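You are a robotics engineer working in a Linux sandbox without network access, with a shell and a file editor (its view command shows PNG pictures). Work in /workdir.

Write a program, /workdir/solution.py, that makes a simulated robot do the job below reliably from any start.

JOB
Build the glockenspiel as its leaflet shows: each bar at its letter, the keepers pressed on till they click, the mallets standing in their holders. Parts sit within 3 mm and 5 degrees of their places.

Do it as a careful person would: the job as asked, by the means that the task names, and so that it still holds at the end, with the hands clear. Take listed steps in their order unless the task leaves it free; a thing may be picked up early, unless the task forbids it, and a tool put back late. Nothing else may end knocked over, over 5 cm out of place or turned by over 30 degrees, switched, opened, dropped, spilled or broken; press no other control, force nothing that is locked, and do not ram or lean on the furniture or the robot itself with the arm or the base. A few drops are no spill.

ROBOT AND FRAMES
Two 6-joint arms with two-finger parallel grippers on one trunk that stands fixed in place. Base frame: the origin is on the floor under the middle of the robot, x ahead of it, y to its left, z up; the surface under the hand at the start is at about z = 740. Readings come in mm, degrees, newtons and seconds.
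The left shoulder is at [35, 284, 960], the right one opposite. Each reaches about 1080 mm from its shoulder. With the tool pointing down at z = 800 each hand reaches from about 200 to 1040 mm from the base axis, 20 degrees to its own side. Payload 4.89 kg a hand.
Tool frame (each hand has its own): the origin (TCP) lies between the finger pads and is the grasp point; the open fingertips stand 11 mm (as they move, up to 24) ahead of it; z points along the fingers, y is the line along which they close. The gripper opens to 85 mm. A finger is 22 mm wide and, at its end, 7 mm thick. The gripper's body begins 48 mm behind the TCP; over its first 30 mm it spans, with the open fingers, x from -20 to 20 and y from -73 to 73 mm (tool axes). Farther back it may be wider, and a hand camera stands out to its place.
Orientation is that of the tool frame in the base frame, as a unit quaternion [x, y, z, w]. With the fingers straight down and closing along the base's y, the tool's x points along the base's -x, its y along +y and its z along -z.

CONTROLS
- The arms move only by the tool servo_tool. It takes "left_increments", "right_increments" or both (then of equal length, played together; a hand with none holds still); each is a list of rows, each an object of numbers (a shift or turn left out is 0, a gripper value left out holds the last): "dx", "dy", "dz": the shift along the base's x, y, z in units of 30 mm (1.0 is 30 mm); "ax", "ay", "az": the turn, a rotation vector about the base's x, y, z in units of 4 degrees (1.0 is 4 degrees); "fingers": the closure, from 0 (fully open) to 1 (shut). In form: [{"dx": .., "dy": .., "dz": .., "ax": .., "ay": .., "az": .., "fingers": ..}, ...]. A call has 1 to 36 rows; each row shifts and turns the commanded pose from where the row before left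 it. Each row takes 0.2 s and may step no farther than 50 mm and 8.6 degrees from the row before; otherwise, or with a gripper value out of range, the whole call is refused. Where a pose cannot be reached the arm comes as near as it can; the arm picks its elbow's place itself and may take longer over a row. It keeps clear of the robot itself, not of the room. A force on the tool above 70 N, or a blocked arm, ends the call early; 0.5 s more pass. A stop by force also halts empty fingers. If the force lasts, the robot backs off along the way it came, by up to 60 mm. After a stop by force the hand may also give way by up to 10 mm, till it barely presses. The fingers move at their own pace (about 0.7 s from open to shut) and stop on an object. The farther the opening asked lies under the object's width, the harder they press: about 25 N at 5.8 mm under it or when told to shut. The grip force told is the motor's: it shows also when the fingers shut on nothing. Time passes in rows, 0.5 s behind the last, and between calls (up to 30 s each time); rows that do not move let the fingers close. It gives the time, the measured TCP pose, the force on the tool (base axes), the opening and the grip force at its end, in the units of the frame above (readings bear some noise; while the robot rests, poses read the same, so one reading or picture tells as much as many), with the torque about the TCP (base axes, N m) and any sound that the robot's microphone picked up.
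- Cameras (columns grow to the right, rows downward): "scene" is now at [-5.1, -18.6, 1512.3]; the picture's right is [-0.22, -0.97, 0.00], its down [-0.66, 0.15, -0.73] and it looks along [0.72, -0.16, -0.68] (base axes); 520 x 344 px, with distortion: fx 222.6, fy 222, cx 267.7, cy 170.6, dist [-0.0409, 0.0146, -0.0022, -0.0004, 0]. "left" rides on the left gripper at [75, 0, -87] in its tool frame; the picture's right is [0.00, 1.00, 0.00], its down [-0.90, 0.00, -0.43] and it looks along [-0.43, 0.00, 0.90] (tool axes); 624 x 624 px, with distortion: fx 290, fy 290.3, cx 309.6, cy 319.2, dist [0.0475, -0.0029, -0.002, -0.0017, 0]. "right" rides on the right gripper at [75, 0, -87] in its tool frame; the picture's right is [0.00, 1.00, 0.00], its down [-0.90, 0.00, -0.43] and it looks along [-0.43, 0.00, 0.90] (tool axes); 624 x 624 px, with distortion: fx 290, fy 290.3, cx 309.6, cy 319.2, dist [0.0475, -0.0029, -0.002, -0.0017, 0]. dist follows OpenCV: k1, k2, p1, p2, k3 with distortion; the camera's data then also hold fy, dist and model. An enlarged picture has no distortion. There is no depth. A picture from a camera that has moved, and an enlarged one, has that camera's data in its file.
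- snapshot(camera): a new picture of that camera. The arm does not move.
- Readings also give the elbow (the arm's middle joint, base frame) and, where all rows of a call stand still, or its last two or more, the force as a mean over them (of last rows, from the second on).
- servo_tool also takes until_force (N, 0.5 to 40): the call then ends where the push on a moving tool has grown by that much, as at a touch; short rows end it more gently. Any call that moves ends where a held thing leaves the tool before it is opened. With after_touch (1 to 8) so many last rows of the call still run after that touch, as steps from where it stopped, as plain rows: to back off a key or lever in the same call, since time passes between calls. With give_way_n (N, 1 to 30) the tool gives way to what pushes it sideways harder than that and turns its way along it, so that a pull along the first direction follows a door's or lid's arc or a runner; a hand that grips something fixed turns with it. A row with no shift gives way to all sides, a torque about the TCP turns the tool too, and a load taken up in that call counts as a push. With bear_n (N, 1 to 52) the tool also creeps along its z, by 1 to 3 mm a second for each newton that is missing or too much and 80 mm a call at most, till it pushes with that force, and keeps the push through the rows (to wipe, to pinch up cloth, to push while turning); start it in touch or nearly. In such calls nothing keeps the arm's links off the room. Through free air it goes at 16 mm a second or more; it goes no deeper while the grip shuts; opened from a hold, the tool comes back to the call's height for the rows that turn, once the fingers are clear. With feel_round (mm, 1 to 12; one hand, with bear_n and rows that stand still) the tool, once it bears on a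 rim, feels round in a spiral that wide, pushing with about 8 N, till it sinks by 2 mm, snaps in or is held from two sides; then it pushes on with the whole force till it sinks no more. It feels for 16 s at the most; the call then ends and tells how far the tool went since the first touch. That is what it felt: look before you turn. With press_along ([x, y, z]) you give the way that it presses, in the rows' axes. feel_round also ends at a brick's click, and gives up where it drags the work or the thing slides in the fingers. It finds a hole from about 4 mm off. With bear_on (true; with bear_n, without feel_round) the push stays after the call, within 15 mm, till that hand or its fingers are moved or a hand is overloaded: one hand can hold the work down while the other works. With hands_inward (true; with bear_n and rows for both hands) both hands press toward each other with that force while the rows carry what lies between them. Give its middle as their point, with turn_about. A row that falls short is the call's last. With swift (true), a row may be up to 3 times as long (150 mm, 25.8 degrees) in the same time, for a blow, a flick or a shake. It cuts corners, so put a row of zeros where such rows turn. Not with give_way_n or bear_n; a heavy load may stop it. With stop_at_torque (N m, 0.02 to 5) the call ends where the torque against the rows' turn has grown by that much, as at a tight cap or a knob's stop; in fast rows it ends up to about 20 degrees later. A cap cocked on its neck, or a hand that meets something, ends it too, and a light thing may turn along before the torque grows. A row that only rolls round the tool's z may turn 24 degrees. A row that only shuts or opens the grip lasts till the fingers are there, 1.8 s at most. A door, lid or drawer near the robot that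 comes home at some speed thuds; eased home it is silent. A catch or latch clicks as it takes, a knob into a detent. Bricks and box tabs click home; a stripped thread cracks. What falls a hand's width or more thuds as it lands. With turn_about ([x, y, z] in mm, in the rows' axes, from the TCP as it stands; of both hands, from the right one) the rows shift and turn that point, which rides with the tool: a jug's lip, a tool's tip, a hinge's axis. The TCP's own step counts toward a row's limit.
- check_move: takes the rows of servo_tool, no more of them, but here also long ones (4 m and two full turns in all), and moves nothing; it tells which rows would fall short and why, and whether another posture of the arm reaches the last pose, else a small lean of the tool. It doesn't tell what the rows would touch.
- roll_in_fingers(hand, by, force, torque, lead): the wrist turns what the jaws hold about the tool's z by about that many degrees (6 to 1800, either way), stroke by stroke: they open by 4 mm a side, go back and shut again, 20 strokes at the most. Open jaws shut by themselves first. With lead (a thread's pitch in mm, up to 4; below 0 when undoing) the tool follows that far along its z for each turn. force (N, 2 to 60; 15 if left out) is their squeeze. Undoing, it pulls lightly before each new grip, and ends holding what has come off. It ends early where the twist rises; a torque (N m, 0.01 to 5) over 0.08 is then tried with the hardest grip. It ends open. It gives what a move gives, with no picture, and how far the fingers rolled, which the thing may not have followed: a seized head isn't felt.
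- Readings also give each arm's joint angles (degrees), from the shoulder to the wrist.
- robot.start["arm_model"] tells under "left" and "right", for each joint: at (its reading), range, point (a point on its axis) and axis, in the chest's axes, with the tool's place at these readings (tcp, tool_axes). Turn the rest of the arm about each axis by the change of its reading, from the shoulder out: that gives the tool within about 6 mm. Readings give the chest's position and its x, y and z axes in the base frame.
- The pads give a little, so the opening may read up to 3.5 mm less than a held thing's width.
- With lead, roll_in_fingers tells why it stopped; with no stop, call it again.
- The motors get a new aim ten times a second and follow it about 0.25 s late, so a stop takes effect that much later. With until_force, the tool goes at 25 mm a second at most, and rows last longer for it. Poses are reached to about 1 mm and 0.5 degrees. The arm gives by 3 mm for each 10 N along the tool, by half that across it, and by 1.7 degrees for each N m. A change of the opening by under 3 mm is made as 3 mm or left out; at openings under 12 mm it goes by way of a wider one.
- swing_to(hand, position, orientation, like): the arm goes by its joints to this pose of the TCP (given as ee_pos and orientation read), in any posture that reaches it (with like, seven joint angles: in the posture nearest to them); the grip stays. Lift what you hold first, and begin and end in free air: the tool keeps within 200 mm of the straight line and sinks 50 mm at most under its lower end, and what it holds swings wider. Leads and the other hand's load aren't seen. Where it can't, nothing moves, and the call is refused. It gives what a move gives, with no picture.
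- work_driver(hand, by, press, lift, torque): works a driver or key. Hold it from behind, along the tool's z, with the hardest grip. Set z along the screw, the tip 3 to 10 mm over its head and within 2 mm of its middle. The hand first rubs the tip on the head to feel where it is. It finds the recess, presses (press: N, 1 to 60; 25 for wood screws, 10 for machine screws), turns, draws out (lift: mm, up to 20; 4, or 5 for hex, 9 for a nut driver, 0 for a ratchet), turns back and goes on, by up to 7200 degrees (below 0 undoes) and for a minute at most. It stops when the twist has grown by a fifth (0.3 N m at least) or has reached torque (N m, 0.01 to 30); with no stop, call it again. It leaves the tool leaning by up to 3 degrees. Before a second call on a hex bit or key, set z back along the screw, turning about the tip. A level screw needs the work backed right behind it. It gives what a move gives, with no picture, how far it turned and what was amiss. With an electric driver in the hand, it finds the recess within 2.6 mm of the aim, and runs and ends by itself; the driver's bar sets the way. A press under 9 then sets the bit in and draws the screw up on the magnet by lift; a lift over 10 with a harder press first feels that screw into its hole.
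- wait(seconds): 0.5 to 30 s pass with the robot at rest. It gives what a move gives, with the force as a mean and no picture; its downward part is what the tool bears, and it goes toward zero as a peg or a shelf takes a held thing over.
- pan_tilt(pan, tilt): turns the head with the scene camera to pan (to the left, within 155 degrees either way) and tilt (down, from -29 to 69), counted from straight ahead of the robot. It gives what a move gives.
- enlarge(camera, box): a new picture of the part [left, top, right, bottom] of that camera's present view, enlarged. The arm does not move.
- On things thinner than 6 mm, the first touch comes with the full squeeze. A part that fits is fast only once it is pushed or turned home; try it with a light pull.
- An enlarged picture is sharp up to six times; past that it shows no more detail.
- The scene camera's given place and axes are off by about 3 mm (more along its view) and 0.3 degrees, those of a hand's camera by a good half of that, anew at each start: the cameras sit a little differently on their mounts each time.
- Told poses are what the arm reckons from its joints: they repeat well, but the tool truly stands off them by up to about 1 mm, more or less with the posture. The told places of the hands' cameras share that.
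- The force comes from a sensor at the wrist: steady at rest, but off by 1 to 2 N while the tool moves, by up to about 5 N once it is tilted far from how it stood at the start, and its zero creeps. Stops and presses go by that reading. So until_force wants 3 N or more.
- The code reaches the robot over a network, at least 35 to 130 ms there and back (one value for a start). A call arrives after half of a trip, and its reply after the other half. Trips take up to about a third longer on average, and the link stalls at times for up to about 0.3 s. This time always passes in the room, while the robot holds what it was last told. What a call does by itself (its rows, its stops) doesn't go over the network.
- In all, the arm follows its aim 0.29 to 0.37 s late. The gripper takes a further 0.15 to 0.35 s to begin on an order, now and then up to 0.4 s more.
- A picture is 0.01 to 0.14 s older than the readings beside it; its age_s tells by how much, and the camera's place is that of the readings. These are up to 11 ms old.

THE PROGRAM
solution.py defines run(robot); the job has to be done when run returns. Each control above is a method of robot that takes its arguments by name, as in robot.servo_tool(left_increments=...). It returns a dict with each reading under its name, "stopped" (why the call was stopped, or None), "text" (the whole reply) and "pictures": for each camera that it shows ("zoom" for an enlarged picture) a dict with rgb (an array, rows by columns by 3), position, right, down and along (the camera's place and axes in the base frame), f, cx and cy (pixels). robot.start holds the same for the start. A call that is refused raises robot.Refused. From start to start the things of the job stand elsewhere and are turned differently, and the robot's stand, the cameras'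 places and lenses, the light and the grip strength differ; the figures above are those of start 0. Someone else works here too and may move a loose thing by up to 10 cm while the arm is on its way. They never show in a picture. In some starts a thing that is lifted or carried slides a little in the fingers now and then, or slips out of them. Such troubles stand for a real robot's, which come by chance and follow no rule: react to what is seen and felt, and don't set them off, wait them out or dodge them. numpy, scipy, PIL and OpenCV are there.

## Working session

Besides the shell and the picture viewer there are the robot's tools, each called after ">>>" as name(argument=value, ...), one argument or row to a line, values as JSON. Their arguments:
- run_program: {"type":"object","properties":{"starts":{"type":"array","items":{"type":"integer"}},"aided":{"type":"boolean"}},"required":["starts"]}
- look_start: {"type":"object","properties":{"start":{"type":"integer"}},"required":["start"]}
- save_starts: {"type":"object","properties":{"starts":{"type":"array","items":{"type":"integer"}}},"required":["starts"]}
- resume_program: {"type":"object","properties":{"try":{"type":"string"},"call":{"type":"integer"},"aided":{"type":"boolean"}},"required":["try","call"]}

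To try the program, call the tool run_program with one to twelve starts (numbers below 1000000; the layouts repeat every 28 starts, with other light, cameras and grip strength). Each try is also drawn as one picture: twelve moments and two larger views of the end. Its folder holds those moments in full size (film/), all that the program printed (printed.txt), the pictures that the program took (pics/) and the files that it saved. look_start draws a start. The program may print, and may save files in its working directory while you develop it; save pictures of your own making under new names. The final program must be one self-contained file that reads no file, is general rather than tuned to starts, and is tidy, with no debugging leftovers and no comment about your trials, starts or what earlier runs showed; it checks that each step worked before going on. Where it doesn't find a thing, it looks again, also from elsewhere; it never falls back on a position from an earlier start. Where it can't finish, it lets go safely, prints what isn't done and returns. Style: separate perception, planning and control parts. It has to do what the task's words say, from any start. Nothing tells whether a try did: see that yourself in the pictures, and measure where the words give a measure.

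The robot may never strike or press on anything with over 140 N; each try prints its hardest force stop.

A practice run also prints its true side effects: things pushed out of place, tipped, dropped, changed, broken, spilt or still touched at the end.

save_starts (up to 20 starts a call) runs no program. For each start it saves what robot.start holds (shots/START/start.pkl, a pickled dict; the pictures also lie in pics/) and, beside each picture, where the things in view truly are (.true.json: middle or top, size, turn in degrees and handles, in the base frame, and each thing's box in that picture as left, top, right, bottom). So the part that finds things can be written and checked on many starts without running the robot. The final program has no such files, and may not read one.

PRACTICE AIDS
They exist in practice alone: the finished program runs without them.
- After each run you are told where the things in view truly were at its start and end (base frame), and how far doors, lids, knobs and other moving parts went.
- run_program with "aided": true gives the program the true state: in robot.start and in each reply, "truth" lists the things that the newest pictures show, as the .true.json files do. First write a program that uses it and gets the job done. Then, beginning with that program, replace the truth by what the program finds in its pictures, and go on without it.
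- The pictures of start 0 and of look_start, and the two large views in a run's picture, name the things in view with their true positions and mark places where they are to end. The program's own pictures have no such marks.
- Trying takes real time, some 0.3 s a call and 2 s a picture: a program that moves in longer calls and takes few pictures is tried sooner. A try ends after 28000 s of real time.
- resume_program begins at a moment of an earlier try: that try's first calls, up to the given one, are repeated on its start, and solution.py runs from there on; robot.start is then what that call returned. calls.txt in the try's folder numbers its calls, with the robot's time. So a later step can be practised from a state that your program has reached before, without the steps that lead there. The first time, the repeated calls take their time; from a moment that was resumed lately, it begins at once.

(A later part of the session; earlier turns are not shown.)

```bash
cd /workdir && cat src/g_job.py
```

```text
# =============================================================================
# The job
# =============================================================================
TRIES = 7
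CARRY_Z, OVER_MALLETS_Z = 62.0, 250.0
OVERVIEWS = ((830, -160), (830, -380), (700, -250), (800, 0))
CALIBRATION_VIEWS = ((0, 0, 0), (80, 0, 0), (0, -32, 0), (0, -10, 25), (-60, -10, 0))
SURVEYS = (lattice((-165, -20), (-300, -20, 260)).reshape(-1, 3),
           lattice((-260, -90, 30), (-400, -160, 120, 360)).reshape(-1, 3))
QUARTERS = [box(85, 110, 0) + (x, y, 0) for x in (-85, 55) for y in (-95, 95)]
PECKS = {FELT: ((0, 0), (0, 1), (0, -1), (0, 2), (0, -2), (1, 0), (-1, 0), (1, 1), (-1, 1), (1, -1), (-1, -1)),
         MALLET: ((0, 0), (2, 0), (-2, 0), (0, 2), (0, -2), (2, 2), (-2, 2), (2, -2), (-2, -2))}
LETTER_ROW = box(18, 148, 0) + LETTERS.mean(0)


class Builder:
    """Finds each part, brings it to its seat and checks it there."""

    def __init__(self, robot):
        self.hands = {side: Hand(robot, side) for side in ("right", "left")}
        self.hand = self.hands["right"]
        self.planner = Planner(list(self.hands.values()))
        self.frame = pose((0, 0, ROUGH_PLATE_HEIGHT))
        self.loose, self.rack_slots, self.filled = [], [], []
        self.held = None

    # ---- getting about ----
    def level(self, z):
        return self.frame[2, 3] + z

    def clear_height(self):
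        return self.level(OVER_MALLETS_Z if self.planner.balls else CARRY_Z + 10)

    def park(self, hand):
        hand.travel(pose((480, 480 * np.sign(hand.reach.base[1]), 1020)), self.clear_height() + 40, gap=0)

    def use(self, hand):
        if hand is not self.hand:
            self.park(self.hand)
            self.hand = hand

    def view(self, point, distance, yaw=0.0):
        """Brings a camera over the point; the hand in use does it unless the other has to lean much less."""
        if length((point - self.frame[:3, 3])[:2]) < 330:
            distance = max(distance, self.clear_height() + 111 - point[2])
        views = {hand: viewpoint(hand.reach, point, distance, yaw) for hand in self.hands.values()}
        self.use(min(views, key=lambda hand: tilt(views[hand]) + 10 * (hand is not self.hand)))
        self.hand.travel(views[self.hand], self.clear_height())

    # ---- the frame ----
    def find_frame(self):
        for x, y in OVERVIEWS:
            point = np.array([x, y * -np.sign(self.hand.reach.base[1]), self.level(0)])
            self.hand.travel(viewpoint(self.hand.reach, point, 390 if self.planner.balls else 340), self.clear_height())
            frame = search_frame(self.hand.look(box(400, 400, 0) + point), self.level(0))
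            if frame is not None:
                self.frame = frame
                return
        raise Trouble("the frame is not to be seen")

    def calibrate_camera(self, hand):
        self.use(hand)
        side = np.sign(hand.reach.base[1])
        point, pictures = place(self.frame, (-80, 40 * side, 0)), []
        for yaw, pitch, roll in CALIBRATION_VIEWS:
            hand.move(viewpoint(hand.reach, point, 210, yaw, pitch, -side * roll))
            pictures.append(hand.look(place(self.frame, LETTER_ROW)))
        hand.mount, self.frame = calibrate(pictures, self.frame)
        hand.gains = colour_gains(pictures[0], self.frame)

    def track(self):
        """Takes the frame's pose anew from its letters; tells whether they showed."""
        frame = track_frame(self.hand.look(place(self.frame, LETTER_ROW)), self.frame)
        if frame is not None:
            self.frame = frame
        return frame is not None

    def check_frame(self):
        """Looks whether the frame stands where it did, and seeks it if not."""
        for _ in range(3):
            self.view(place(self.frame, LETTERS.mean(0)), 260)
            if self.track():
                return
            self.find_frame()
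        raise Trouble("the frame's letters do not show")

    # ---- finding parts ----
    def note(self, parts):
        for part in parts:
            seats = [place(self.frame, seat.pose[:3, 3]) for seat in self.filled if seat.kind.family == part.kind.family]
            seated = any(length(part.picture.at_height(part.middle, seat[2]) - seat) < 12 for seat in seats)
            known = [other for other in self.loose
                     if other.kind.family == part.kind.family and length((other.middle - part.middle)[:2]) < 10]
            if not seated and all(part.support > other.support - 0.1 for other in known):
                self.loose = [other for other in self.loose if other not in known] + [part]

    def examine(self, hint):
        """Looks closely at a place where a part was seen; gives the part that is there, if any."""
        self.view(hint.middle, 170 + 0.45 * hint.kind.size)
        area = hint.surroundings(25)
        parts = find_parts(self.hand.look(area), self.frame, area, hint.kind.family)
        self.loose = [other for other in self.loose if other is not hint]
        self.note(parts)
        parts = [part for part in parts if part in self.loose and part.kind is hint.kind]
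        if not parts:
            return None
        part = min(parts, key=lambda part: length(part.middle - hint.middle))
        self.loose.remove(part)
        part = grounded(part, self.frame[2, 3])
        if part.kind is KEEPER and tilt(part.pose) < 45 and shows_hole(part):
            part.pose = part.pose @ pose(pitch=180)
        return part

    def locate(self, seat, near):
        """Finds a loose part for the seat, first where one was seen, then all over the table."""
        views = [(point, yaw) for points, yaw in zip(SURVEYS, (0, 20))
                 for point in sorted(place(self.frame, points), key=lambda point: length(point - near))]
        while True:
            for _ in range(12):
                hints = [part for part in self.loose if part.kind is seat.kind]
                if not hints:
                    break
                part = self.examine(min(hints, key=lambda hint: length(hint.middle - near) + 500 * (hint.support < 0.7)))
                if part:
                    return part
            if not views:
                raise Trouble(f"no {seat.kind.name} is to be seen")
            point, yaw = views.pop(0)
            self.view(point, 300, yaw)
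            for area in (QUARTERS if seat.kind is KEEPER else [box(170, 210, 0)]) + point:
                self.note(find_parts(self.hand.look(area), self.frame, area, seat.kind.family))

    # ---- handling parts ----
    def take(self, move):
        hand, kind = move.hand, move.kind
        self.use(hand)
        hand.travel(move.start @ move.hold @ pose((0, 0, 30)), self.clear_height(), gap=kind.width + PLAY)
        level = np.abs(move.start[2, :3])
        picture = hand.look(Part(kind, move.start).surroundings(8))
        spread = np.r_[1.5 - 1.2 * level, 0.1 + 1.0 * level] * (0.02 if kind is FELT else 1, 1, 1, 1, 1, 1)
        part = fit_part(picture, kind, move.start, spread, 3.0)
        if part.support < 0.3:
            raise Trouble(f"the {kind.name} is no longer where it was")
        grip = part.pose @ move.hold
        hand.settle(grip @ pose((0, 0, 30)))
        if hand.feel(grip[:3, 3] - hand.pose[:3, 3], 5, step=2) > 2.5:
            self.planner.blocked.append(grip)
            raise Trouble(f"something is in the way of the fingers at the {kind.name}")
        if not hand.reading["stopped"]:
            hand.settle(grip)
        hand.set_gap(0)
        if not hand.holds(kind):
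            raise Trouble(f"the fingers missed the {kind.name}")
        move.hold = inverse(part.pose) @ hand.pose
        move.hold[1, 3] = 0
        hand.feel((0, 0, 16), 12, step=4)
        if hand.force[2] < -10:
            raise Trouble(f"the {kind.name} does not come along")
        self.held = move
        self.check_grip(kind)
        if kind in BARS and abs(part.foot - self.level(RACK_Z)) < 2:
            self.rack_slots.append(part.pose)

    def carry(self, move, end):
        """Brings the held part over `end`."""
        hand, kind = move.hand, move.kind
        now = hand.pose @ inverse(move.hold)
        heights = [(resting(kind, where, self.level(CARRY_Z)) @ move.hold)[2, 3] for where in (now, end)]
        hand.travel(raised(end @ move.hold, heights[1] - (end @ move.hold)[2, 3]), max(heights))
        self.check_grip(kind)

    def check_grip(self, kind):
        if not self.hand.holds(kind):
            raise Trouble(f"the {kind.name} slipped out of the fingers")

    def measure_hold(self, move):
        hand = move.hand
        guess = Part(move.kind, hand.pose @ inverse(move.hold))
        part = fit_held(hand.look(guess.surroundings(8)), move.kind, guess.pose, hand.gap)
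        move.hold = inverse(part.pose) @ hand.pose

    def sight(self, move, end):
        """Holds the part where the camera also shows the frame's letters, and measures both."""
        hand = move.hand
        camera = (end @ move.hold @ hand.camera_in_hand)[:3, 3]
        places = [resting(move.kind, self.frame @ shifted(end, (-back, 0, 0)), self.level(CARRY_Z))
                  for back in np.arange(0, 141, 20) + max(camera[0] + 112, 0)]
        letters = place(self.frame, LETTERS)
        places.sort(key=lambda over: hand.would_show(shifted(over @ move.hold, (10, 0, 0)), letters).sum() < 4)
        for over in places[:4]:
            self.carry(move, over)
            if self.track():
                return self.stand_mallet(move, end) if move.kind is MALLET else self.measure_hold(move)
        raise Trouble("the frame's letters do not show")

    def stand_mallet(self, move, end):
        """Stands the mallet on the plate before the holders, and measures where its end is."""
        hand = move.hand
        self.carry(move, self.frame @ shifted(end, (-60 - end[0, 3], 0, 0)))
        hand.move(raised(hand.pose, 25 - CARRY_Z))
        hand.feel((0, 0, -40), 3, step=1.5)
        if not hand.reading["stopped"]:
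            raise Trouble("the mallet does not meet the plate")
        self.track()
        guess = Part(MALLET_FOOT, resting(MALLET, hand.pose @ inverse(move.hold), self.level(0)))
        part = fit_mallet_end(hand.look(guess.surroundings(20)), guess.pose)
        move.hold = inverse(part.pose) @ hand.pose
        hand.move(raised(hand.pose, HOLDER_Z + 12))

    def lower(self, seat, home):
        """Lowers the held part into its seat, feeling for the way in; tells whether it went in."""
        hand, above = self.hand, raised(home, seat.depth + 3)
        hand.travel(above, hand.pose[2, 3] - 1)
        on_pins = seat.kind not in PECKS
        for x, y in PECKS.get(seat.kind, [(0, 0)]):
            self.check_grip(seat.kind)
            if hand.pose[2, 3] < above[2, 3] - 5:
                hand.move(raised(hand.pose, above[2, 3] - hand.pose[2, 3]))
            hand.settle(shifted(above, self.frame[:3, :3] @ (x, y, 0)))
            hand.feel((0, 0, -seat.depth - 6), 4 if seat.kind is MALLET else 7)
            if on_pins and hand.pose[2, 3] - home[2, 3] > seat.slack:
                hand.bear(10, feel_round=4)
            if hand.pose[2, 3] - home[2, 3] < seat.slack:
                return True
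        return False

    def insert(self, move, seat):
        """Puts the held part into its seat and lets go; tells whether it clicked."""
        end = inverse(self.frame) @ move.end
        for _ in range(3):
            self.sight(move, end)
            if self.lower(seat, self.frame @ end @ move.hold):
                break
        else:
            raise Trouble("it does not go in")
        if seat.kind is MALLET:
            self.planner.balls.append(place(seat.pose, (0, 0, MALLET_HEAD)))
        clicked = seat.kind is KEEPER and (self.hand.heard_click() or self.press(22) or self.press(30))
        self.release(seat.kind)
        return clicked

    def press(self, force):
        """Presses down; tells whether something clicked."""
        self.hand.bear(force)
        return self.hand.heard_click()

    def press_keeper(self, seat):
        """Presses the seat's keeper with the shut fingertips; tells whether it is home."""
        top = self.frame @ seat.pose @ pose((0, 0, 7))
        move = self.planner.to_press(self.frame, top)
        self.use(move.hand)
        self.hand.travel(raised(move.end, 8), self.clear_height(), gap=0)
        self.hand.settle(raised(move.end, 8))
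        self.hand.feel((0, 0, -10), 5)
        home = self.press(35) or self.hand.pose[2, 3] - move.end[2, 3] < 0.8
        self.hand.move(raised(self.hand.pose, 20))
        return home

    def put_down(self, move):
        self.carry(move, move.end)
        self.measure_hold(move)
        home = move.end @ move.hold
        move.hand.move(raised(home, 15))
        move.hand.feel((0, 0, -19), 3, step=1.5)
        self.release(move.kind)
        self.loose.append(Part(move.kind, move.end))

    def release(self, kind):
        self.held = None
        self.hand.set_gap(kind.width + (5 if kind in BARS else PLAY))
        self.hand.move(self.hand.pose @ pose((0, 0, 60 if kind is MALLET else 40)))

    def let_go(self, kind):
        """After trouble: puts down what the hand still holds, and gets clear."""
        move, hand = self.held, self.hand
        if move and hand.holds(kind):
            spots = free_spots(kind, self.frame, self.rack_slots, self.loose)
            ends = [move.start, *(end for spot in spots for end in twins(kind, spot))]
            move.end = min(ends, key=lambda end: self.planner.strain(hand, self.frame, end @ move.hold))
            self.put_down(move)
        elif move or hand.gap < kind.width + 3:
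            self.release(kind)

    # ---- seats ----
    def is_filled(self, seat):
        """Looks, if need be from two places, whether the seat's part sits in it."""
        x, y, _ = seat.pose[:3, 3]
        for aside in (0, -1 if y > 0 else 1):
            if seat.kind is MALLET:
                self.view(place(self.frame, (x - 25, y + 50 - 30 * aside, 100)), 260)
            else:
                self.view(place(self.frame, (-25, y + 50 * aside, FELT_Z)), 200 + 0.35 * seat.kind.size)
            self.track()
            due = Part(seat.kind, self.frame @ seat.pose)
            if sits(self.hand.look(due.surroundings(20 if seat.kind is MALLET else 10)), seat.kind, due.pose):
                return True
        return False

    def fill(self, seat):
        near = place(self.frame, seat.pose[:3, 3] * (0, 2, 0) + (-150, 0, 0))
        for _ in range(TRIES):
            try:
                part = self.locate(seat, near)
                move = self.planner.to_seat(part, self.frame, seat)
                if move:
                    self.take(move)
                    clicked = self.insert(move, seat)
                    if clicked or (self.is_filled(seat) and (seat.kind is not KEEPER or self.press_keeper(seat))):
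                        return self.filled.append(seat)
                    if seat.kind is MALLET:
                        self.planner.balls.pop()
                    self.loose.append(Part(seat.kind, self.frame @ seat.pose))
                    raise Trouble("it does not sit right")
                spots = free_spots(seat.kind, self.frame, self.rack_slots, self.loose)
                move = self.planner.to_spot(part, self.frame, seat, spots)
                if not move:
                    raise Trouble("it is out of reach")
                self.take(move)
                self.put_down(move)
                near = move.end[:3, 3]
            except Trouble as trouble:
                print(f"{seat.name}: {trouble}")
                near = self.hand.pose[:3, 3]
                self.let_go(seat.kind)
                self.check_frame()
        raise Trouble(f"the {seat.name} could not be put in")

    def prepare(self):
        self.park(self.hands["left"])
        self.hand.set_gap(0)
        self.find_frame()
        for side in ("left", "right"):
            self.calibrate_camera(self.hands[side])

    def build(self):
        self.prepare()
        for seat in SEATS:
            self.fill(seat)


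def run(robot):
    builder = Builder(robot)
    try:
        builder.build()
    except (Trouble, robot.Refused) as trouble:
        print(f"Stopped: {trouble}")
    builder.park(builder.hand)
    left = [seat.name for seat in SEATS if seat not in builder.filled]
    print("Not done: " + ", ".join(left) if left else "The glockenspiel is built.")
```

```bash
cd /workdir && cat mk.py mo.py lg.sh sm.sh t13.py t9.py; cat dev.py; ls; ls runs 2>/dev/null | tail -30
```

```text
import sys,glob,base64
parts=[open(f).read() for f in sorted(glob.glob('/workdir/src/[a-z]_*.py'))]
open('/workdir/main.py','w').write(''.join(parts))
if len(sys.argv)>1: parts.append('\n\n'+open('/workdir/dev.py').read())
if len(sys.argv)>2:
    b=base64.b64encode(open(f'/workdir/runs/{sys.argv[2]}/state_{sys.argv[3]}.pkl','rb').read())
    parts.append(f'''
import base64
STATE=pickle.loads(base64.b64decode({b!r})); CALLS[0]={sys.argv[3]}
START=pickle.loads(base64.b64decode({base64.b64encode(open(f'/workdir/runs/{sys.argv[2]}/start.pkl','rb').read())!r}))
for v in START['pictures'].values(): v['rgb']=np.zeros((*v['rgb'].shape[:2],3),np.uint8)
_Hinit=Hand.__init__
def hinit(s,robot,side):
    now=robot.start; robot.start=START; _Hinit(s,robot,side); robot.start=now
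    s.reading=robot.r.wait(seconds=0.5); CALLS[0]+=1
Hand.__init__=hinit
def prep(s):
    s.frame=STATE['frame']; s.loose=[Part(KINDS[k],p,q) for k,p,q in STATE['loose']]; s.rack_slots=STATE['slots']; s.filled=list(SEATS[:STATE['filled']]); s.hand=s.hands[STATE['hand']]; s.planner.balls=[place(q.pose,(0,0,75)) for q in s.filled if q.kind is MALLET]
    for k,h in s.hands.items(): h.mount,h.gains=STATE['cal'][k]
Builder.prepare=prep
_fill=Builder.fill
Builder.fill=lambda s,seat: None if seat in s.filled else _fill(s,seat)
''')
if len(sys.argv)>1: parts.append(open(sys.argv[1]).read())
open('/workdir/solution.py','w').write(''.join(parts))
from tools import *
import sys
ims=[]
for a in sys.argv[1:]:
    if '_start' in a: run=a; continue
    if a.startswith('p'): f=f'runs/{run}/p{int(a[1:]):04d}.jpg'
    elif a.startswith('f'): f=sorted(glob.glob(f'runs/{run}/film/*'))[int(a[1:])]
    else: f=sorted(glob.glob(f'runs/{run}/o{int(a):04d}_*.jpg'))[0]
    im=np.array(Image.open(f))[:,:,:3]
    ims.append(cv2.resize(im,(624,int(624*im.shape[0]/im.shape[1]))))
montage(ims,3 if len(ims) in (3,5,6) else min(4,len(ims)),'v/a.png',0.7 if len(ims) in (4,7,8) else 0.9)
#!/bin/bash
# lg.sh run from to
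awk -v a=$2 -v b=$3 '{n=substr($1,2)+0; if(n>=a&&n<=b) print}' runs/$1/log.txt | sed -E "s/stopped in row ([0-9]+) \([a-z ]+\): the force on the tool changed[^|]*/STOP\1/; s/ +/ /g; s/\[ /[/g; s/ \]/]/g; s/'until_force'/uf/; s/\.([0-9])[0-9]/.\1/g" | cut -c1-${4:-240}
#!/bin/bash
# sm.sh run from to : short summary
./lg.sh $1 $2 $3 400 | grep -E "SEAT|PRINT|examine| take |STOP|stopped" | grep -v "fit take" | sed -E "s/(-?[0-9]+)\.[0-9]*([] ])/\1\2/g; s/keeper //; s/ T \[[^]]*\]//" | cut -c1-${4:-130}
from t9 import *
run,c=sys.argv[1],int(sys.argv[2]); p=P(run,c)
for number,letter in enumerate(m.LETTERS):
    middle=m.place(p.frame,letter)
    for reach in (12.0,7.5,7.5):
        plan=m.Plan(p,m.shifted(p.frame,middle-p.frame[:3,3]),reach,reach,0.3)
        if plan.seen.mean()<0.7: print(number,'unseen'); break
        green=plan.rgb[...,1]; ground,ink=np.percentile(green[plan.seen],(35,97))
        if ink<1.3*ground+8: print(number,'faint',ground,ink); break
        weight=np.clip((green-ground)/(ink-ground)-0.25,0,0.6); middle=plan.point(m.ndimage.center_of_mass(weight))
    else:
        rim=np.ones(green.shape,bool); rim[3:-3,3:-3]=False
        print(number,'brown %.2f rim %.3f area %.0f'%(m.is_brown(plan.rgb[rim]).mean(),(weight[rim]>0.15).mean(),(weight>0.25).sum()*0.09),plan.seen.all(),(m.place(m.inverse(p.frame),middle)-letter).round(1),'g %.0f ink %.0f'%(ground,ink),[np.median(t).round(2) for t in m.tints(plan.rgb[rim])])
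from tools import *
import main as m, sys
def P(run,call):
    told,cam,focal,mid,gains,frame,hand=pickle.load(open(f'runs/{run}/p{call:04d}.pkl','rb'))
    en=[int(l.split()[0]) for l in open(f'runs/{run}/calls.txt') if 'enlarge' in l]
    fs=sorted(glob.glob(f'runs/{run}/pics/*zoom.png'),key=lambda f:int(os.path.basename(f).split('_')[0]))
    i=len(fs)-len(en)+en.index(call) if call in en else -1
    p=m.Picture.__new__(m.Picture); p.told,p.camera,p.focal,p.middle,p.distortion=told,cam,focal,mid,np.zeros(5)
    p.rgb=np.array(Image.open(f'runs/{run}/p{call:04d}.jpg')).astype(np.float32)/1.2
    if i>=0:
        d=loadpic('runs/'+run,os.path.basename(fs[i])[:-4])
        if np.allclose(d['position'],told[:3,3],atol=0.01) and abs(d['f']-focal[0])<0.01: p.rgb=(d['rgb']*gains).astype(np.float32)
    p.frame,p.hand=frame,hand
    return p
def calls(run): return sorted(int(f[-8:-4]) for f in glob.glob(f'runs/{run}/p[0-9]*.pkl'))
def crop(p,X,r=40,size=240,tag=''):
    u=p.pixels(X); s=p.focal[0]/m.length(X-p.eye)*r
    M=np.array([[size/2/s,0,size/2-u[0]*size/2/s],[0,size/2/s,size/2-u[1]*size/2/s]])
    im=cv2.warpAffine(np.clip(p.rgb*1.3,0,255).astype(np.uint8),M,(size,size),flags=cv2.INTER_CUBIC)
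    cv2.putText(im,tag,(3,14),0,0.45,(255,255,0),1); return im
if __name__=='__main__':
    run=sys.argv[1]; L=np.array(sys.argv[2:5],float); ims=[]
    for c in calls(run):
        if not int(sys.argv[5])<=c<=int(sys.argv[6]): continue
        p=P(run,c); X=m.place(p.frame,L)
        if p.shows(X):
            area=m.box(60,60,0)+X
            ps=m.find_parts(p,p.frame,area,['keeper'])
            print(c,round(p.focal[0]/m.length(X-p.eye),1),[(m.place(m.inverse(p.frame),q.middle).round(),round(q.support,2)) for q in ps])
            ims.append(crop(p,X,tag=str(c)))
    montage(ims,7,'v/a.png')
import pickle, sys, os, traceback
from PIL import Image
np.set_printoptions(precision=2,suppress=True,linewidth=250)
def show(p): return np.r_[p[:3,3],angles(p)]
LOG=open('log.txt','w'); CALLS=[0]; B=[None]; NP=[0]
def log(*a): print('[%d]'%CALLS[0],*a,file=LOG,flush=True)
def loc(p):
    import warnings
    with warnings.catch_warnings():
        warnings.simplefilter('ignore'); return show(inverse(B[0].frame)@p)
class Proxy:
    def __init__(s,r): s.r=r; s.start=r.start; s.Refused=r.Refused
    def __getattr__(s,n):
        f=getattr(s.r,n)
        def g(**k):
            rep=f(**k); CALLS[0]+=1
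            if n=='servo_tool':
                side='left' if 'left_increments' in k else 'right'; rows=k[side+'_increments']
                opts={a:b for a,b in k.items() if 'increments' not in a and a!='press_along'}
                extra=[l for l in rep['text'].split('\n') if l and not l.startswith(('t:','left_','right_','chest','head','right joints','left joints'))]
                if opts or extra or (len(rows)==1 and 'fingers' in rows[0]):
                    h=B[0].hands[side]; h.reading=rep
                    log('    ',side[0],len(rows),opts,loc(h.pose),'F',h.force,'T',h.torque*10,'gap',h.gap,rep[side+'_gripper_force'],' | '.join(extra)[:330])
            return rep
        return g
def overlay(part,tag,guess=None):
    p=part.picture; im=np.clip(p.rgb*1.2,0,255).astype(np.uint8).copy()
    for w,c in ((guess,(255,0,255)),(part.pose,(0,255,0))):
        if w is None: continue
        for u in p.pixels(place(w,outline(p,part.kind,w)[0])): cv2.circle(im,(int(round(u[0])),int(round(u[1]))),1,c,-1)
    cv2.putText(im,'%d %s %.2f'%(CALLS[0],tag,part.support),(5,22),0,0.7,(255,255,0),2)
    Image.fromarray(im).save('o%04d_%s.jpg'%(CALLS[0],tag),quality=85)
_fit=fit_part
def fit_part(picture,kind,guess,spread,reach=4.0):
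    part=_fit(picture,kind,guess,spread,reach); who=sys._getframe(1).f_code.co_name
    if who in ('take','carry','sits','grounded','fit_held'):
        d=inverse(guess)@part.pose
        log('  fit',who,kind.name,'s%.2f'%part.support,loc(part.pose),'d',np.r_[d[:3,3],Rotation.from_matrix(d[:3,:3]).as_rotvec(degrees=True)],'off %.1f'%offset(part,guess))
        overlay(part,who,guess)
    return part
_fme=fit_mallet_end
def fit_mallet_end(picture,guess):
    part=_fme(picture,guess); d=inverse(guess)@part.pose
    log('  fit end s%.2f'%part.support,loc(part.pose),'d',np.r_[d[:3,3],Rotation.from_matrix(d[:3,:3]).as_rotvec(degrees=True)],'tip',loc(part.pose@pose((0,0,MALLET_END)))[:3])
    overlay(replace(part,kind=MALLET_FOOT),'end',guess); return part
def wrap(name,before=None,after=None):
    f=getattr(Builder,name)
    def g(s,*a,**k):
        if before: before(s,*a)
        r=f(s,*a,**k)
        if after: after(s,r,*a)
        return r
    setattr(Builder,name,g)
_init=Builder.__init__
def init(s,robot):
    B[0]=s; st=dict(globals().get('START',robot.start)); st.pop('truth',None)
    st['pictures']={k:{**v,'rgb':np.zeros((*np.shape(v['rgb'])[:2],1),np.uint8)[:,:,:0]} for k,v in st['pictures'].items()}
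    pickle.dump(st,open('start.pkl','wb')); _init(s,Proxy(robot))
Builder.__init__=init
def save(s,seat):
    log('SEAT',seat.name,'t',s.hand.reading['t'])
    pickle.dump(dict(frame=s.frame,loose=[(KINDS.index(p.kind),p.pose,p.support) for p in s.loose],slots=s.rack_slots,filled=len(s.filled),hand=s.hand.side,
        cal={k:(h.mount,h.gains) for k,h in s.hands.items()}),open('state_%d.pkl'%CALLS[0],'wb'))
KINDS=[FELT,*BARS,KEEPER,MALLET]
wrap('fill',save)
wrap('take',lambda s,m,*a: log('  take',m.hand.side,'cost %.0f'%m.cost,loc(m.start@m.hold),'->',loc(m.end@m.hold)))
wrap('calibrate_camera',None,lambda s,r,h: log('cal',h.side,h.mount,h.gains,show(s.frame)))
wrap('track',None,lambda s,r,*a: log('  track',r,show(s.frame)[:4]))
wrap('examine',None,lambda s,r,h: log('  examine',h.kind.name,loc(h.pose)[:3],'s%.2f'%h.support,'->',r and loc(r.pose)))
_print=print
def print(*a,**k):
    _print(*a,**k)
    if 'file' not in k: log('PRINT',*a)
_move=Hand.move
def mv(s,*a,**k):
    _move(s,*a,**k)
    lag=s.pose[:3,3]-s.reach.drawn_in(a[-1])[:3,3]
    if length(lag)>2.5 and sys._getframe(1).f_code.co_name!='release': log('     lag',lag,'spare %.0f %.0f'%(s.reach.spare(a[-1]),s.reach.spare(s.pose)),s.reading[s.side+'_joint angles'])
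Hand.move=mv
_look=Hand.look
def lk(s,pts):
    p=_look(s,pts); Image.fromarray(np.clip(p.rgb*1.2,0,255).astype(np.uint8)).save('p%04d.jpg'%CALLS[0],quality=85)
    pickle.dump((p.told,p.camera,p.focal,p.middle,s.gains,B[0].frame,s.pose),open('p%04d.pkl'%CALLS[0],'wb')); return p
Hand.look=lk
ba1.py
cols.py
dev.py
e0.py
e1.py
e2.py
e3.py
e4.py
lg.sh
lib0.py
lib1.py
m2.py
m3.py
m4.py
m5.py
main.py
mk.py
mo.py
pics
reach.py
runs
sets.pkl
shots
sm.sh
solution.py
src
start0
t1.py
t10.py
t11.py
t12.py
t13.py
t14.py
t15.py
t16.py
t2.py
t3.py
t4.py
t5.py
t6.py
t7.py
t8.py
t9.py
tools.py
v
020_start11
020_start18
020_start2
020_start26
020_start5
020_start8
021_start2
021_start5
022_start2
022_start5
023_start11
023_start12
023_start18
023_start2
023_start5
023_start8
024_start12
024_start15
024_start23
024_start25
024_start27
024_start5
025_start0
025_start1
025_start15
025_start3
025_start4
025_start5
025_start6
025_start7
```

```bash
cd /workdir && ./lg.sh 025_start7 70 100 200; for c in 88 90 92 94; do echo == $c; python3 t13.py 025_start7 $c; done; python3 mo.py 025_start7 p88 p90 p94
```

```text
[70] track True [890.8 -194.9 760.6 0.0]
[71] SEAT low C bar t 133.1
[76] fit grounded low C bar s0.7 [-62.9 266.9 -2.8 90.3 0. -0.] d [-0.0 -0.0 -0.3 -0. 0. 0.0] off 0.2
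[76] examine low C bar [-61.5 268.0 -2.1] s0.8 -> [-62.9 266.9 -2.8 90.3 0. -0.]
[76] take right cost 8 [-62.9 266.9 -6.8 90.3 -10. -0.] -> [-0. 133. 27.5 -0. -10. 0.]
[79] fit take low C bar s0.7 [-61.6 268.6 -2.9 90.0 0.0 -0.] d [1.7 -1.2 -0.1 -0. 0.0 -0.2] off 2.0
[83] r 15 {uf: 5} [-62.4 268.1 -7.6 90.1 -9.8 0.2] F [0.8 0. 0.4] T [-0.3 1.3 0.2] gap 32.0 0.0 
[85] r 1 {} [-61.0 268.6 -6.7 89.8 -9.5 -0.3] F [-0.3 0.1 0.3] T [-0.5 -0.2 0.] gap 24.8 32.8 
[86] r 4 {uf: 12} [-61.1 268.1 9.3 89.9 -9.5 -0.1] F [0.1 -0.2 -0.7] T [0.2 0.4 -0.1] gap 24.8 33.0 
[88] track False [890.8 -194.9 760.6 0.0]
[90] track False [890.8 -194.9 760.6 0.0]
[92] track False [890.8 -194.9 760.6 0.0]
[94] track False [890.8 -194.9 760.6 0.0]
[94] PRINT low C bar: the frame's letters do not show
[96] fit fit_held low C bar s0.7 [-61.4 269.0 64.3 89.8 0.0 -0.0] d [0.1 -0.1 0.2 -0.3 -0.0 -0.1] off 0.6
[98] r 13 {uf: 3} [-61.4 268.5 -6.9 89.7 -9.5 0.0] F [0.2 -0.5 0.4] T [0.9 0.7 0.1] gap 24.8 32.9 STOP13
[99] r 1 {} [-61.5 268.5 -6.9 89.7 -9.5 0.0] F [0.3 -0.4 -0.2] T [0.7 0.6 0.2] gap 30.1 0.0 
== 88
0 brown 0.14 rim 0.078 area 12 True [-0.4 -1.6  0. ] g 60 ink 136 [np.float32(0.1), np.float32(-0.07)]
1 brown 1.00 rim 0.000 area 51 True [ 0.5 -0.   0. ] g 63 ink 172 [np.float32(0.52), np.float32(-0.35)]
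2 brown 1.00 rim 0.000 area 48 True [0.5 0.  0. ] g 71 ink 174 [np.float32(0.45), np.float32(-0.2)]
3 brown 0.56 rim 0.000 area 35 True [ 0.5 -0.   0. ] g 76 ink 187 [np.float32(0.41), np.float32(-0.12)]
4 unseen
5 unseen
6 unseen
7 unseen
== 90
0 faint 82.14549255371094 95.569921875
1 brown 1.00 rim 0.000 area 52 True [ 0.5 -0.   0. ] g 68 ink 184 [np.float32(0.52), np.float32(-0.34)]
2 brown 0.94 rim 0.000 area 49 True [ 0.4 -0.   0. ] g 78 ink 186 [np.float32(0.44), np.float32(-0.17)]
3 brown 0.36 rim 0.000 area 37 True [ 0.5 -0.1  0. ] g 87 ink 197 [np.float32(0.37), np.float32(-0.07)]
4 brown 0.29 rim 0.000 area 44 False [ 0.5 -0.1  0. ] g 96 ink 211 [np.float32(0.32), np.float32(-0.03)]
5 unseen
6 unseen
7 unseen
== 92
0 faint 78.10917663574219 90.81452331542968
1 brown 1.00 rim 0.000 area 52 True [0.4 0.1 0. ] g 68 ink 184 [np.float32(0.52), np.float32(-0.35)]
2 brown 0.99 rim 0.000 area 49 True [0.4 0.  0. ] g 78 ink 186 [np.float32(0.44), np.float32(-0.17)]
3 brown 0.26 rim 0.000 area 37 True [ 0.4 -0.   0. ] g 88 ink 198 [np.float32(0.36), np.float32(-0.06)]
4 brown 0.29 rim 0.000 area 43 True [ 0.4 -0.1  0. ] g 100 ink 214 [np.float32(0.3), np.float32(-0.01)]
5 unseen
6 unseen
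7 unseen
== 94
0 brown 0.00 rim 0.000 area 22 True [-1.3  1.4  0. ] g 71 ink 173 [np.float32(0.1), np.float32(-0.05)]
1 brown 1.00 rim 0.000 area 51 True [ 0.2 -0.   0. ] g 64 ink 177 [np.float32(0.52), np.float32(-0.36)]
2 brown 1.00 rim 0.000 area 49 True [0.1 0.  0. ] g 72 ink 182 [np.float32(0.47), np.float32(-0.21)]
3 brown 0.15 rim 0.000 area 37 True [0.2 0.  0. ] g 85 ink 191 [np.float32(0.37), np.float32(-0.06)]
4 brown 0.28 rim 0.000 area 43 True [ 0.2 -0.   0. ] g 101 ink 205 [np.float32(0.28), np.float32(0.01)]
5 unseen
6 unseen
7 unseen
```

View /workdir/v/a.png

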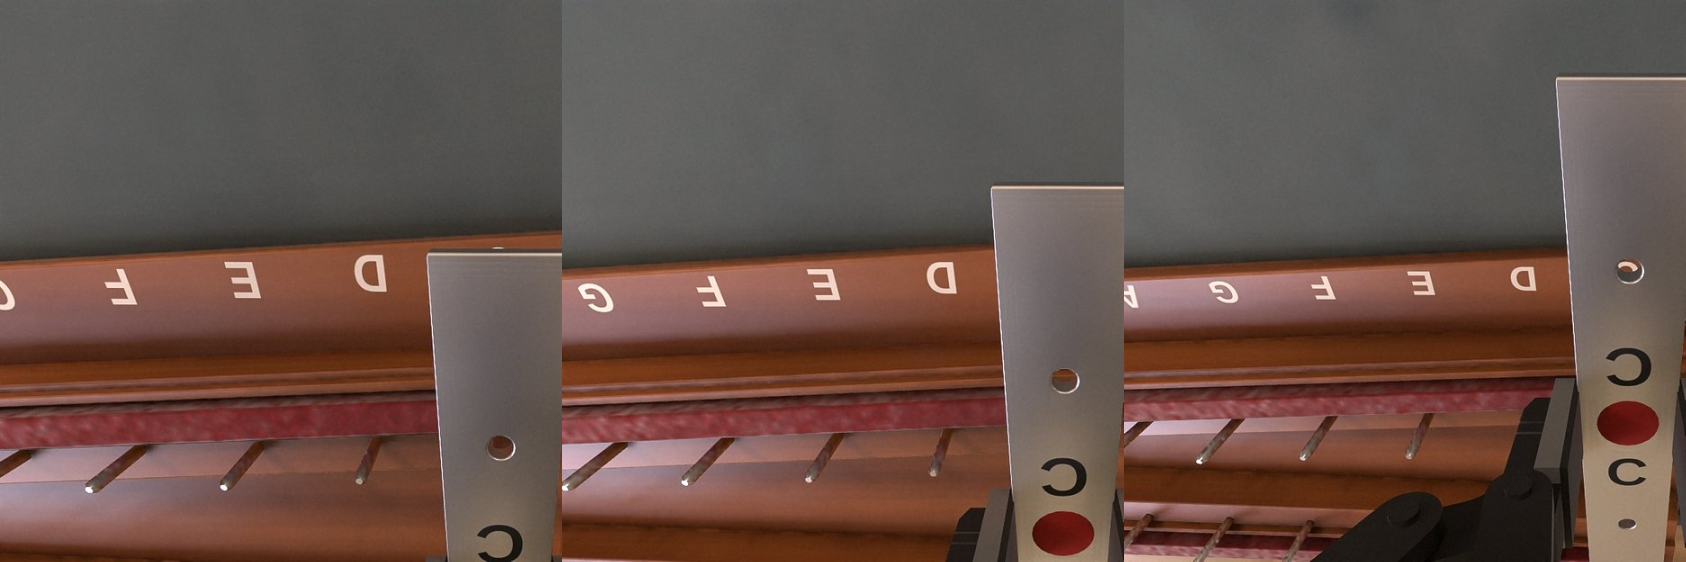

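```bash
cd /workdir && grep -n "SEAT E bar" runs/025_start5/log.txt; ./lg.sh 025_start5 140 260 200 | head -70; ls runs/025_start5 | grep -E "^o0(1[5-9]|2)" | head -40
```

```text
58:[117] SEAT E bar t 219.3
[141] fit take E bar s0.7 [54.9 268.1 -2.1 -91.3 -0.0 -0.0] d [0.6 -0.1 0.1 -0.0 -0.0 -0.0] off 0.6
[142] l 16 {uf: 5} [55.5 269.5 -3.2 -91.2 -24.9 12.8] F [-0.3 0.1 1.8] T [0.7 0.8 -0.6] gap 32.0 0.6 
[146] l 1 {} [55.2 268.0 -3.1 -91.2 -24.9 12.8] F [0.6 0.6 -0.6] T [-0.7 0.8 -1.1] gap 25.7 27.6 
[147] l 4 {uf: 12} [55.3 268.0 12.9 -91.2 -24.9 12.8] F [0.3 -0.3 -1.3] T [0.1 0.4 -0.8] gap 25.7 27.9 
[149] fit fit_held E bar s0.6 [-129.9 -20.6 64.1 -89.7 -0.0 -0.0] d [0.3 -0.4 -0.0 -0.0 0.0 0.2] off 0.8
[151] l 13 {uf: 3} [-129.5 -19.8 -3.8 -90.0 -24.8 12.9] F [1.2 -0.7 0.4] T [0.4 1.3 -0.9] gap 25.7 27.7 STOP9
[152] l 1 {} [-129.4 -19.7 -3.4 -90.0 -24.8 12.9] F [1.5 -0.7 0.8] T [0.7 1. -0.7] gap 30.0 0.0 
[156] fit grounded E bar s0.7 [-129.8 -18. -10.4 89.5 0. -0.] d [-0.0 0.0 0.0 -0. 0. -0.0] off 0.1
[156] examine E bar [-130. -20. -10.5] s1.0 -> [-129.8 -18. -10.4 89.5 0. -0.]
[156] take right cost 19 [-129.8 -18. -10.9 89.5 -10. -0.] -> [-0. 57. 31.0 -0. -10. 0.]
[158] fit take E bar s0.0 [-130.1 -17.8 -10.4 89.6 -0. -0.] d [0.1 0.3 0.0 -0. -0.0 0.1] off 0.6
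[158] PRINT E bar: the E bar is no longer where it was
[160] track True [940.7 -144.8 760.3 -0.2]
[164] fit grounded E bar s0.7 [-109.5 -73.0 -10.3 90.1 0. -0.] d [-0.0 0.0 0.1 -0. 0. 0.0] off 0.1
[164] examine E bar [-109.5 -72.8 -10.5] s0.6 -> [-109.5 -73.0 -10.3 90.1 0. -0.]
[164] take right cost 33 [-109.5 -73.0 -10.9 -89.8 -10. 0.] -> [0. 57. 30.9 -0. -10. 0.]
[166] fit take E bar s0.8 [-109.2 -73.3 -10.5 -89.8 0.2 -0.0] d [0.2 0.2 -0.1 -0.0 0.2 -0.] off 0.4
[168] r 16 {uf: 5} [-108.9 -72.5 -5.9 -89.8 -10.0 0.0] F [-0.8 -0.2 1.1] T [0.5 0. 0.3] gap 32.0 0.1 STOP16
[168] PRINT E bar: something is in the way of the fingers at the E bar
[170] track True [940.8 -144.9 760.6 -0.2]
[174] fit grounded E bar s0.7 [-109.4 -72.8 -10.6 90.1 -0. -0.] d [-0. 0.0 -0.1 -0. -0. -0.0] off 0.1
[174] examine E bar [-110.7 -73.2 -7.0] s0.6 -> [-109.4 -72.8 -10.6 90.1 -0. -0.]
[174] take right cost 37 [-109.4 -72.8 -10.9 90.1 -10. -0.] -> [0. 57. 31.2 -0. -10. 0.]
[176] fit take E bar s0.8 [-109.4 -73.1 -10.3 90.1 -0.0 -0.] d [-0.3 0.0 0.2 -0. -0.0 -0.0] off 0.3
[179] r 16 {uf: 5} [-109.6 -73. -6.0 90.0 -9.6 0.1] F [0.4 0.1 1.3] T [-0.5 0.9 0.1] gap 32.0 0.0 STOP16
[179] PRINT E bar: something is in the way of the fingers at the E bar
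[181] track True [940.4 -144.7 760.4 -0.2]
[185] fit grounded E bar s0.7 [-109.1 -73.1 -10.5 90.1 0. -0.] d [-0.0 0.0 -0.0 -0. 0. 0.0] off 0.0
[185] examine E bar [-109.1 -73.0 -10.5] s0.6 -> [-109.1 -73.1 -10.5 90.1 0. -0.]
[185] take right cost 74 [-109.1 -73.1 -10.9 -89.8 -10. 0.] -> [0. 57. 31.1 -0. -10. 0.]
[187] fit take E bar s0.8 [-108.8 -73.5 -10.8 -89.8 0.2 -0.0] d [0.3 0.2 -0.2 -0.0 0.2 0.0] off 0.5
[190] r 16 {uf: 5} [-108.8 -72.3 -6.2 -89.7 -9.4 0.0] F [-0.4 -0.6 1.3] T [1.1 0.2 0.3] gap 32.0 0.1 STOP16
[190] PRINT E bar: something is in the way of the fingers at the E bar
[192] track True [940.8 -144.5 760.5 -0.2]
[196] fit grounded E bar s0.7 [-109.5 -73.3 -10.5 90.1 0. -0.] d [-0. 0.0 -0.0 -0. 0. -0.0] off 0.1
[196] examine E bar [-110.2 -73.4 -8.5] s0.6 -> [-109.5 -73.3 -10.5 90.1 0. -0.]
[196] take right cost 76 [-109.5 -73.3 -10.9 90.1 -10. -0.] -> [-0. 57. 31.1 -0. -10. 0.]
[198] fit take E bar s0.8 [-109.4 -73.2 -10.1 90.0 -0.0 -0.0] d [0.0 -0.0 0.4 -0. -0.0 -0.0] off 0.4
[201] r 15 {uf: 5} [-109.1 -74.3 -5.9 90.0 -9.9 0.1] F [0.8 0.3 1.2] T [-0.4 1.4 0.4] gap 32.0 0.2 STOP15
[201] PRINT E bar: something is in the way of the fingers at the E bar
[203] track True [940.9 -144.6 760.3 -0.2]
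[203] PRINT Stopped: the E bar could not be put in
[204] PRINT Not done: E bar, F bar, G bar, A bar, B bar, high C bar, keeper of low C, keeper of D, keeper of E, keeper of F, keeper of G, keeper of A, keeper of B, keeper of high C, far mallet, near m
o0156_grounded.jpg
o0158_take.jpg
o0164_grounded.jpg
o0166_take.jpg
o0174_grounded.jpg
o0176_take.jpg
o0185_grounded.jpg
o0187_take.jpg
o0196_grounded.jpg
o0198_take.jpg
```

```bash
cd /workdir && python3 mo.py 025_start5 p164 p166 p170
```

```text
(no output)
```

View /workdir/v/a.png

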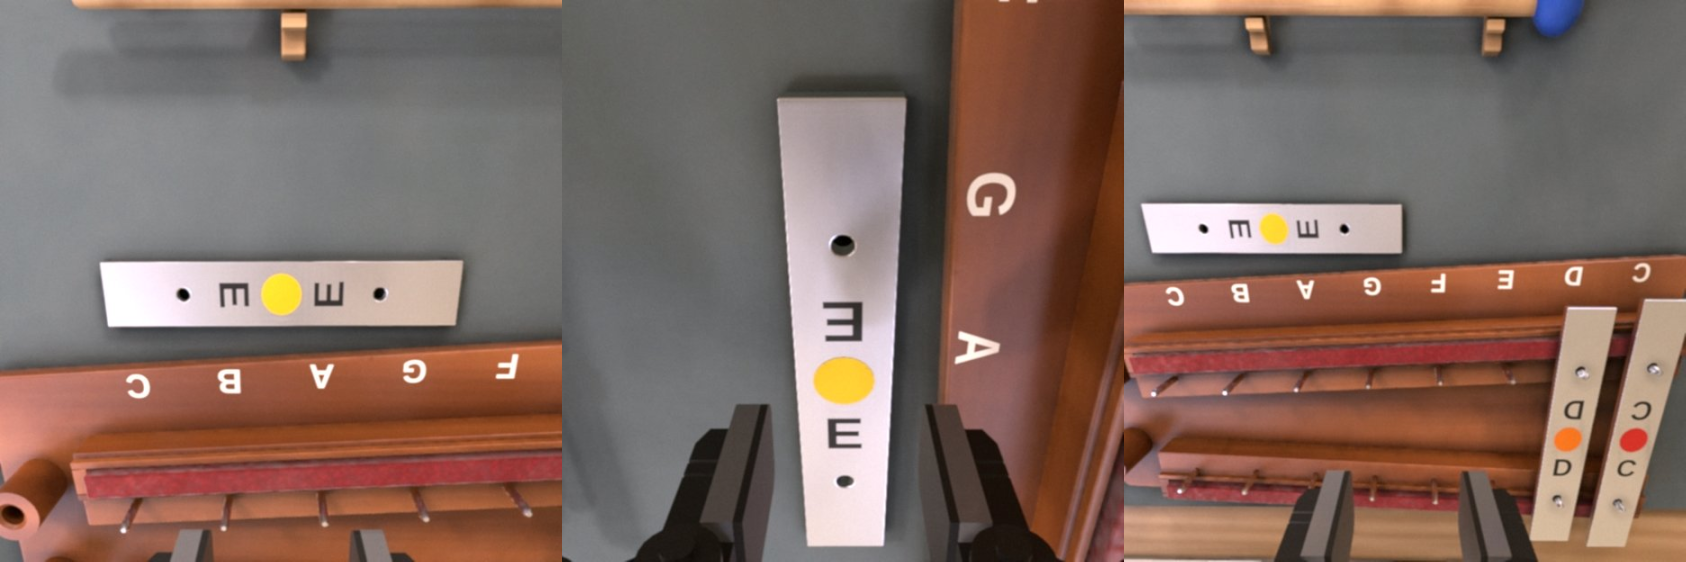

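```bash
cd /workdir && for r in runs/0{1[4-9],2}*; do [ -f $r/log.txt ] && grep -H "PRINT" $r/log.txt | grep -v -E "Not done|is built|Stopped" | sed -E 's#runs/##; s#/log.txt##' ; done | cut -c1-130 | awk '{k=$1; sub(/:.*/,"",k); $1=""; key=k $0; if(!(key in c)) o[n++]=key; c[key]++} END{for(i=0;i<n;i++) print o[i], "x" c[o[i]]}' | tail -70
```

```text
016_start0 PRINT far felt strip: the frame's letters do not show x2
017_start0 PRINT near felt strip: it does not sit right x2
017_start0 PRINT keeper of low C: the right hand was held up x7
018_start0 PRINT keeper of high C: the fingers missed the keeper x1
018_start0 PRINT far mallet: the frame's letters do not show x7
019_start0 PRINT keeper of high C: the fingers missed the keeper x1
019_start0 PRINT far mallet: it does not sit right x1
019_start0 PRINT near mallet: the right hand was stopped on its way x2
019_start0 PRINT near mallet: it is out of reach x5
020_start11 PRINT E bar: it is out of reach x7
020_start18 PRINT low C bar: the right hand was stopped on its way x1
020_start18 PRINT E bar: it is out of reach x7
020_start2 PRINT far felt strip: the frame's letters do not show x7
020_start26 PRINT keeper of high C: no keeper is to be seen x1
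020_start5 PRINT far felt strip: it does not sit right x1
020_start5 PRINT far felt strip: it is out of reach x1
020_start5 PRINT far felt strip: the right hand does not get to its place x2
020_start5 PRINT far felt strip: the frame's letters do not show x3
020_start8 PRINT far felt strip: it does not sit right x1
020_start8 PRINT far felt strip: it is out of reach x1
020_start8 PRINT far felt strip: the right hand does not get to its place x2
020_start8 PRINT far felt strip: it does not go in x2
020_start8 PRINT far felt strip: the right hand was stopped on its way x1
021_start2 PRINT far felt strip: it does not sit right x1
021_start2 PRINT far felt strip: it is out of reach x1
021_start2 PRINT near felt strip: it is out of reach x6
021_start2 PRINT near felt strip: something is in the way of the fingers at the felt strip x1
021_start5 PRINT far felt strip: it does not sit right x2
021_start5 PRINT far felt strip: it is out of reach x5
023_start11 PRINT keeper of F: the fingers missed the keeper x1
023_start11 PRINT keeper of A: it is out of reach x1
023_start12 PRINT keeper of high C: it is out of reach x1
023_start12 PRINT far mallet: the frame's letters do not show x7
023_start18 PRINT keeper of E: the keeper is no longer where it was x1
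023_start18 PRINT keeper of high C: it is out of reach x1
023_start2 PRINT D bar: the D bar slipped out of the fingers x1
023_start2 PRINT B bar: the B bar slipped out of the fingers x1
023_start5 PRINT keeper of high C: the fingers missed the keeper x2
023_start5 PRINT keeper of high C: no keeper is to be seen x4
023_start5 PRINT keeper of high C: something is in the way of the fingers at the keeper x1
023_start8 PRINT far felt strip: a move was stopped: stopped in row 5 (right hand): the held thing left the tool; the command x1
023_start8 PRINT D bar: the D bar slipped out of the fingers x1
023_start8 PRINT B bar: the B bar slipped out of the fingers x1
023_start8 PRINT keeper of E: the fingers missed the keeper x1
023_start8 PRINT keeper of B: it is out of reach x2
023_start8 PRINT keeper of high C: it is out of reach x1
024_start15 PRINT D bar: the D bar slipped out of the fingers x1
024_start15 PRINT keeper of E: the keeper does not come along x1
024_start15 PRINT keeper of high C: something is in the way of the fingers at the keeper x7
024_start23 PRINT keeper of A: the keeper is no longer where it was x1
024_start25 PRINT keeper of high C: no keeper is to be seen x1
024_start5 PRINT keeper of D: a move was stopped: stopped in row 10 (right hand): the held thing left the tool; the commande x1
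025_start15 PRINT E bar: the E bar slipped out of the fingers x1
025_start15 PRINT keeper of D: the keeper is no longer where it was x1
025_start4 PRINT near felt strip: it does not go in x1
025_start5 PRINT E bar: a move was stopped: stopped in row 4 (left hand): the held thing left the tool; the commanded pose i x1
025_start5 PRINT E bar: the E bar is no longer where it was x1
025_start5 PRINT E bar: something is in the way of the fingers at the E bar x4
025_start7 PRINT low C bar: the frame's letters do not show x7
```

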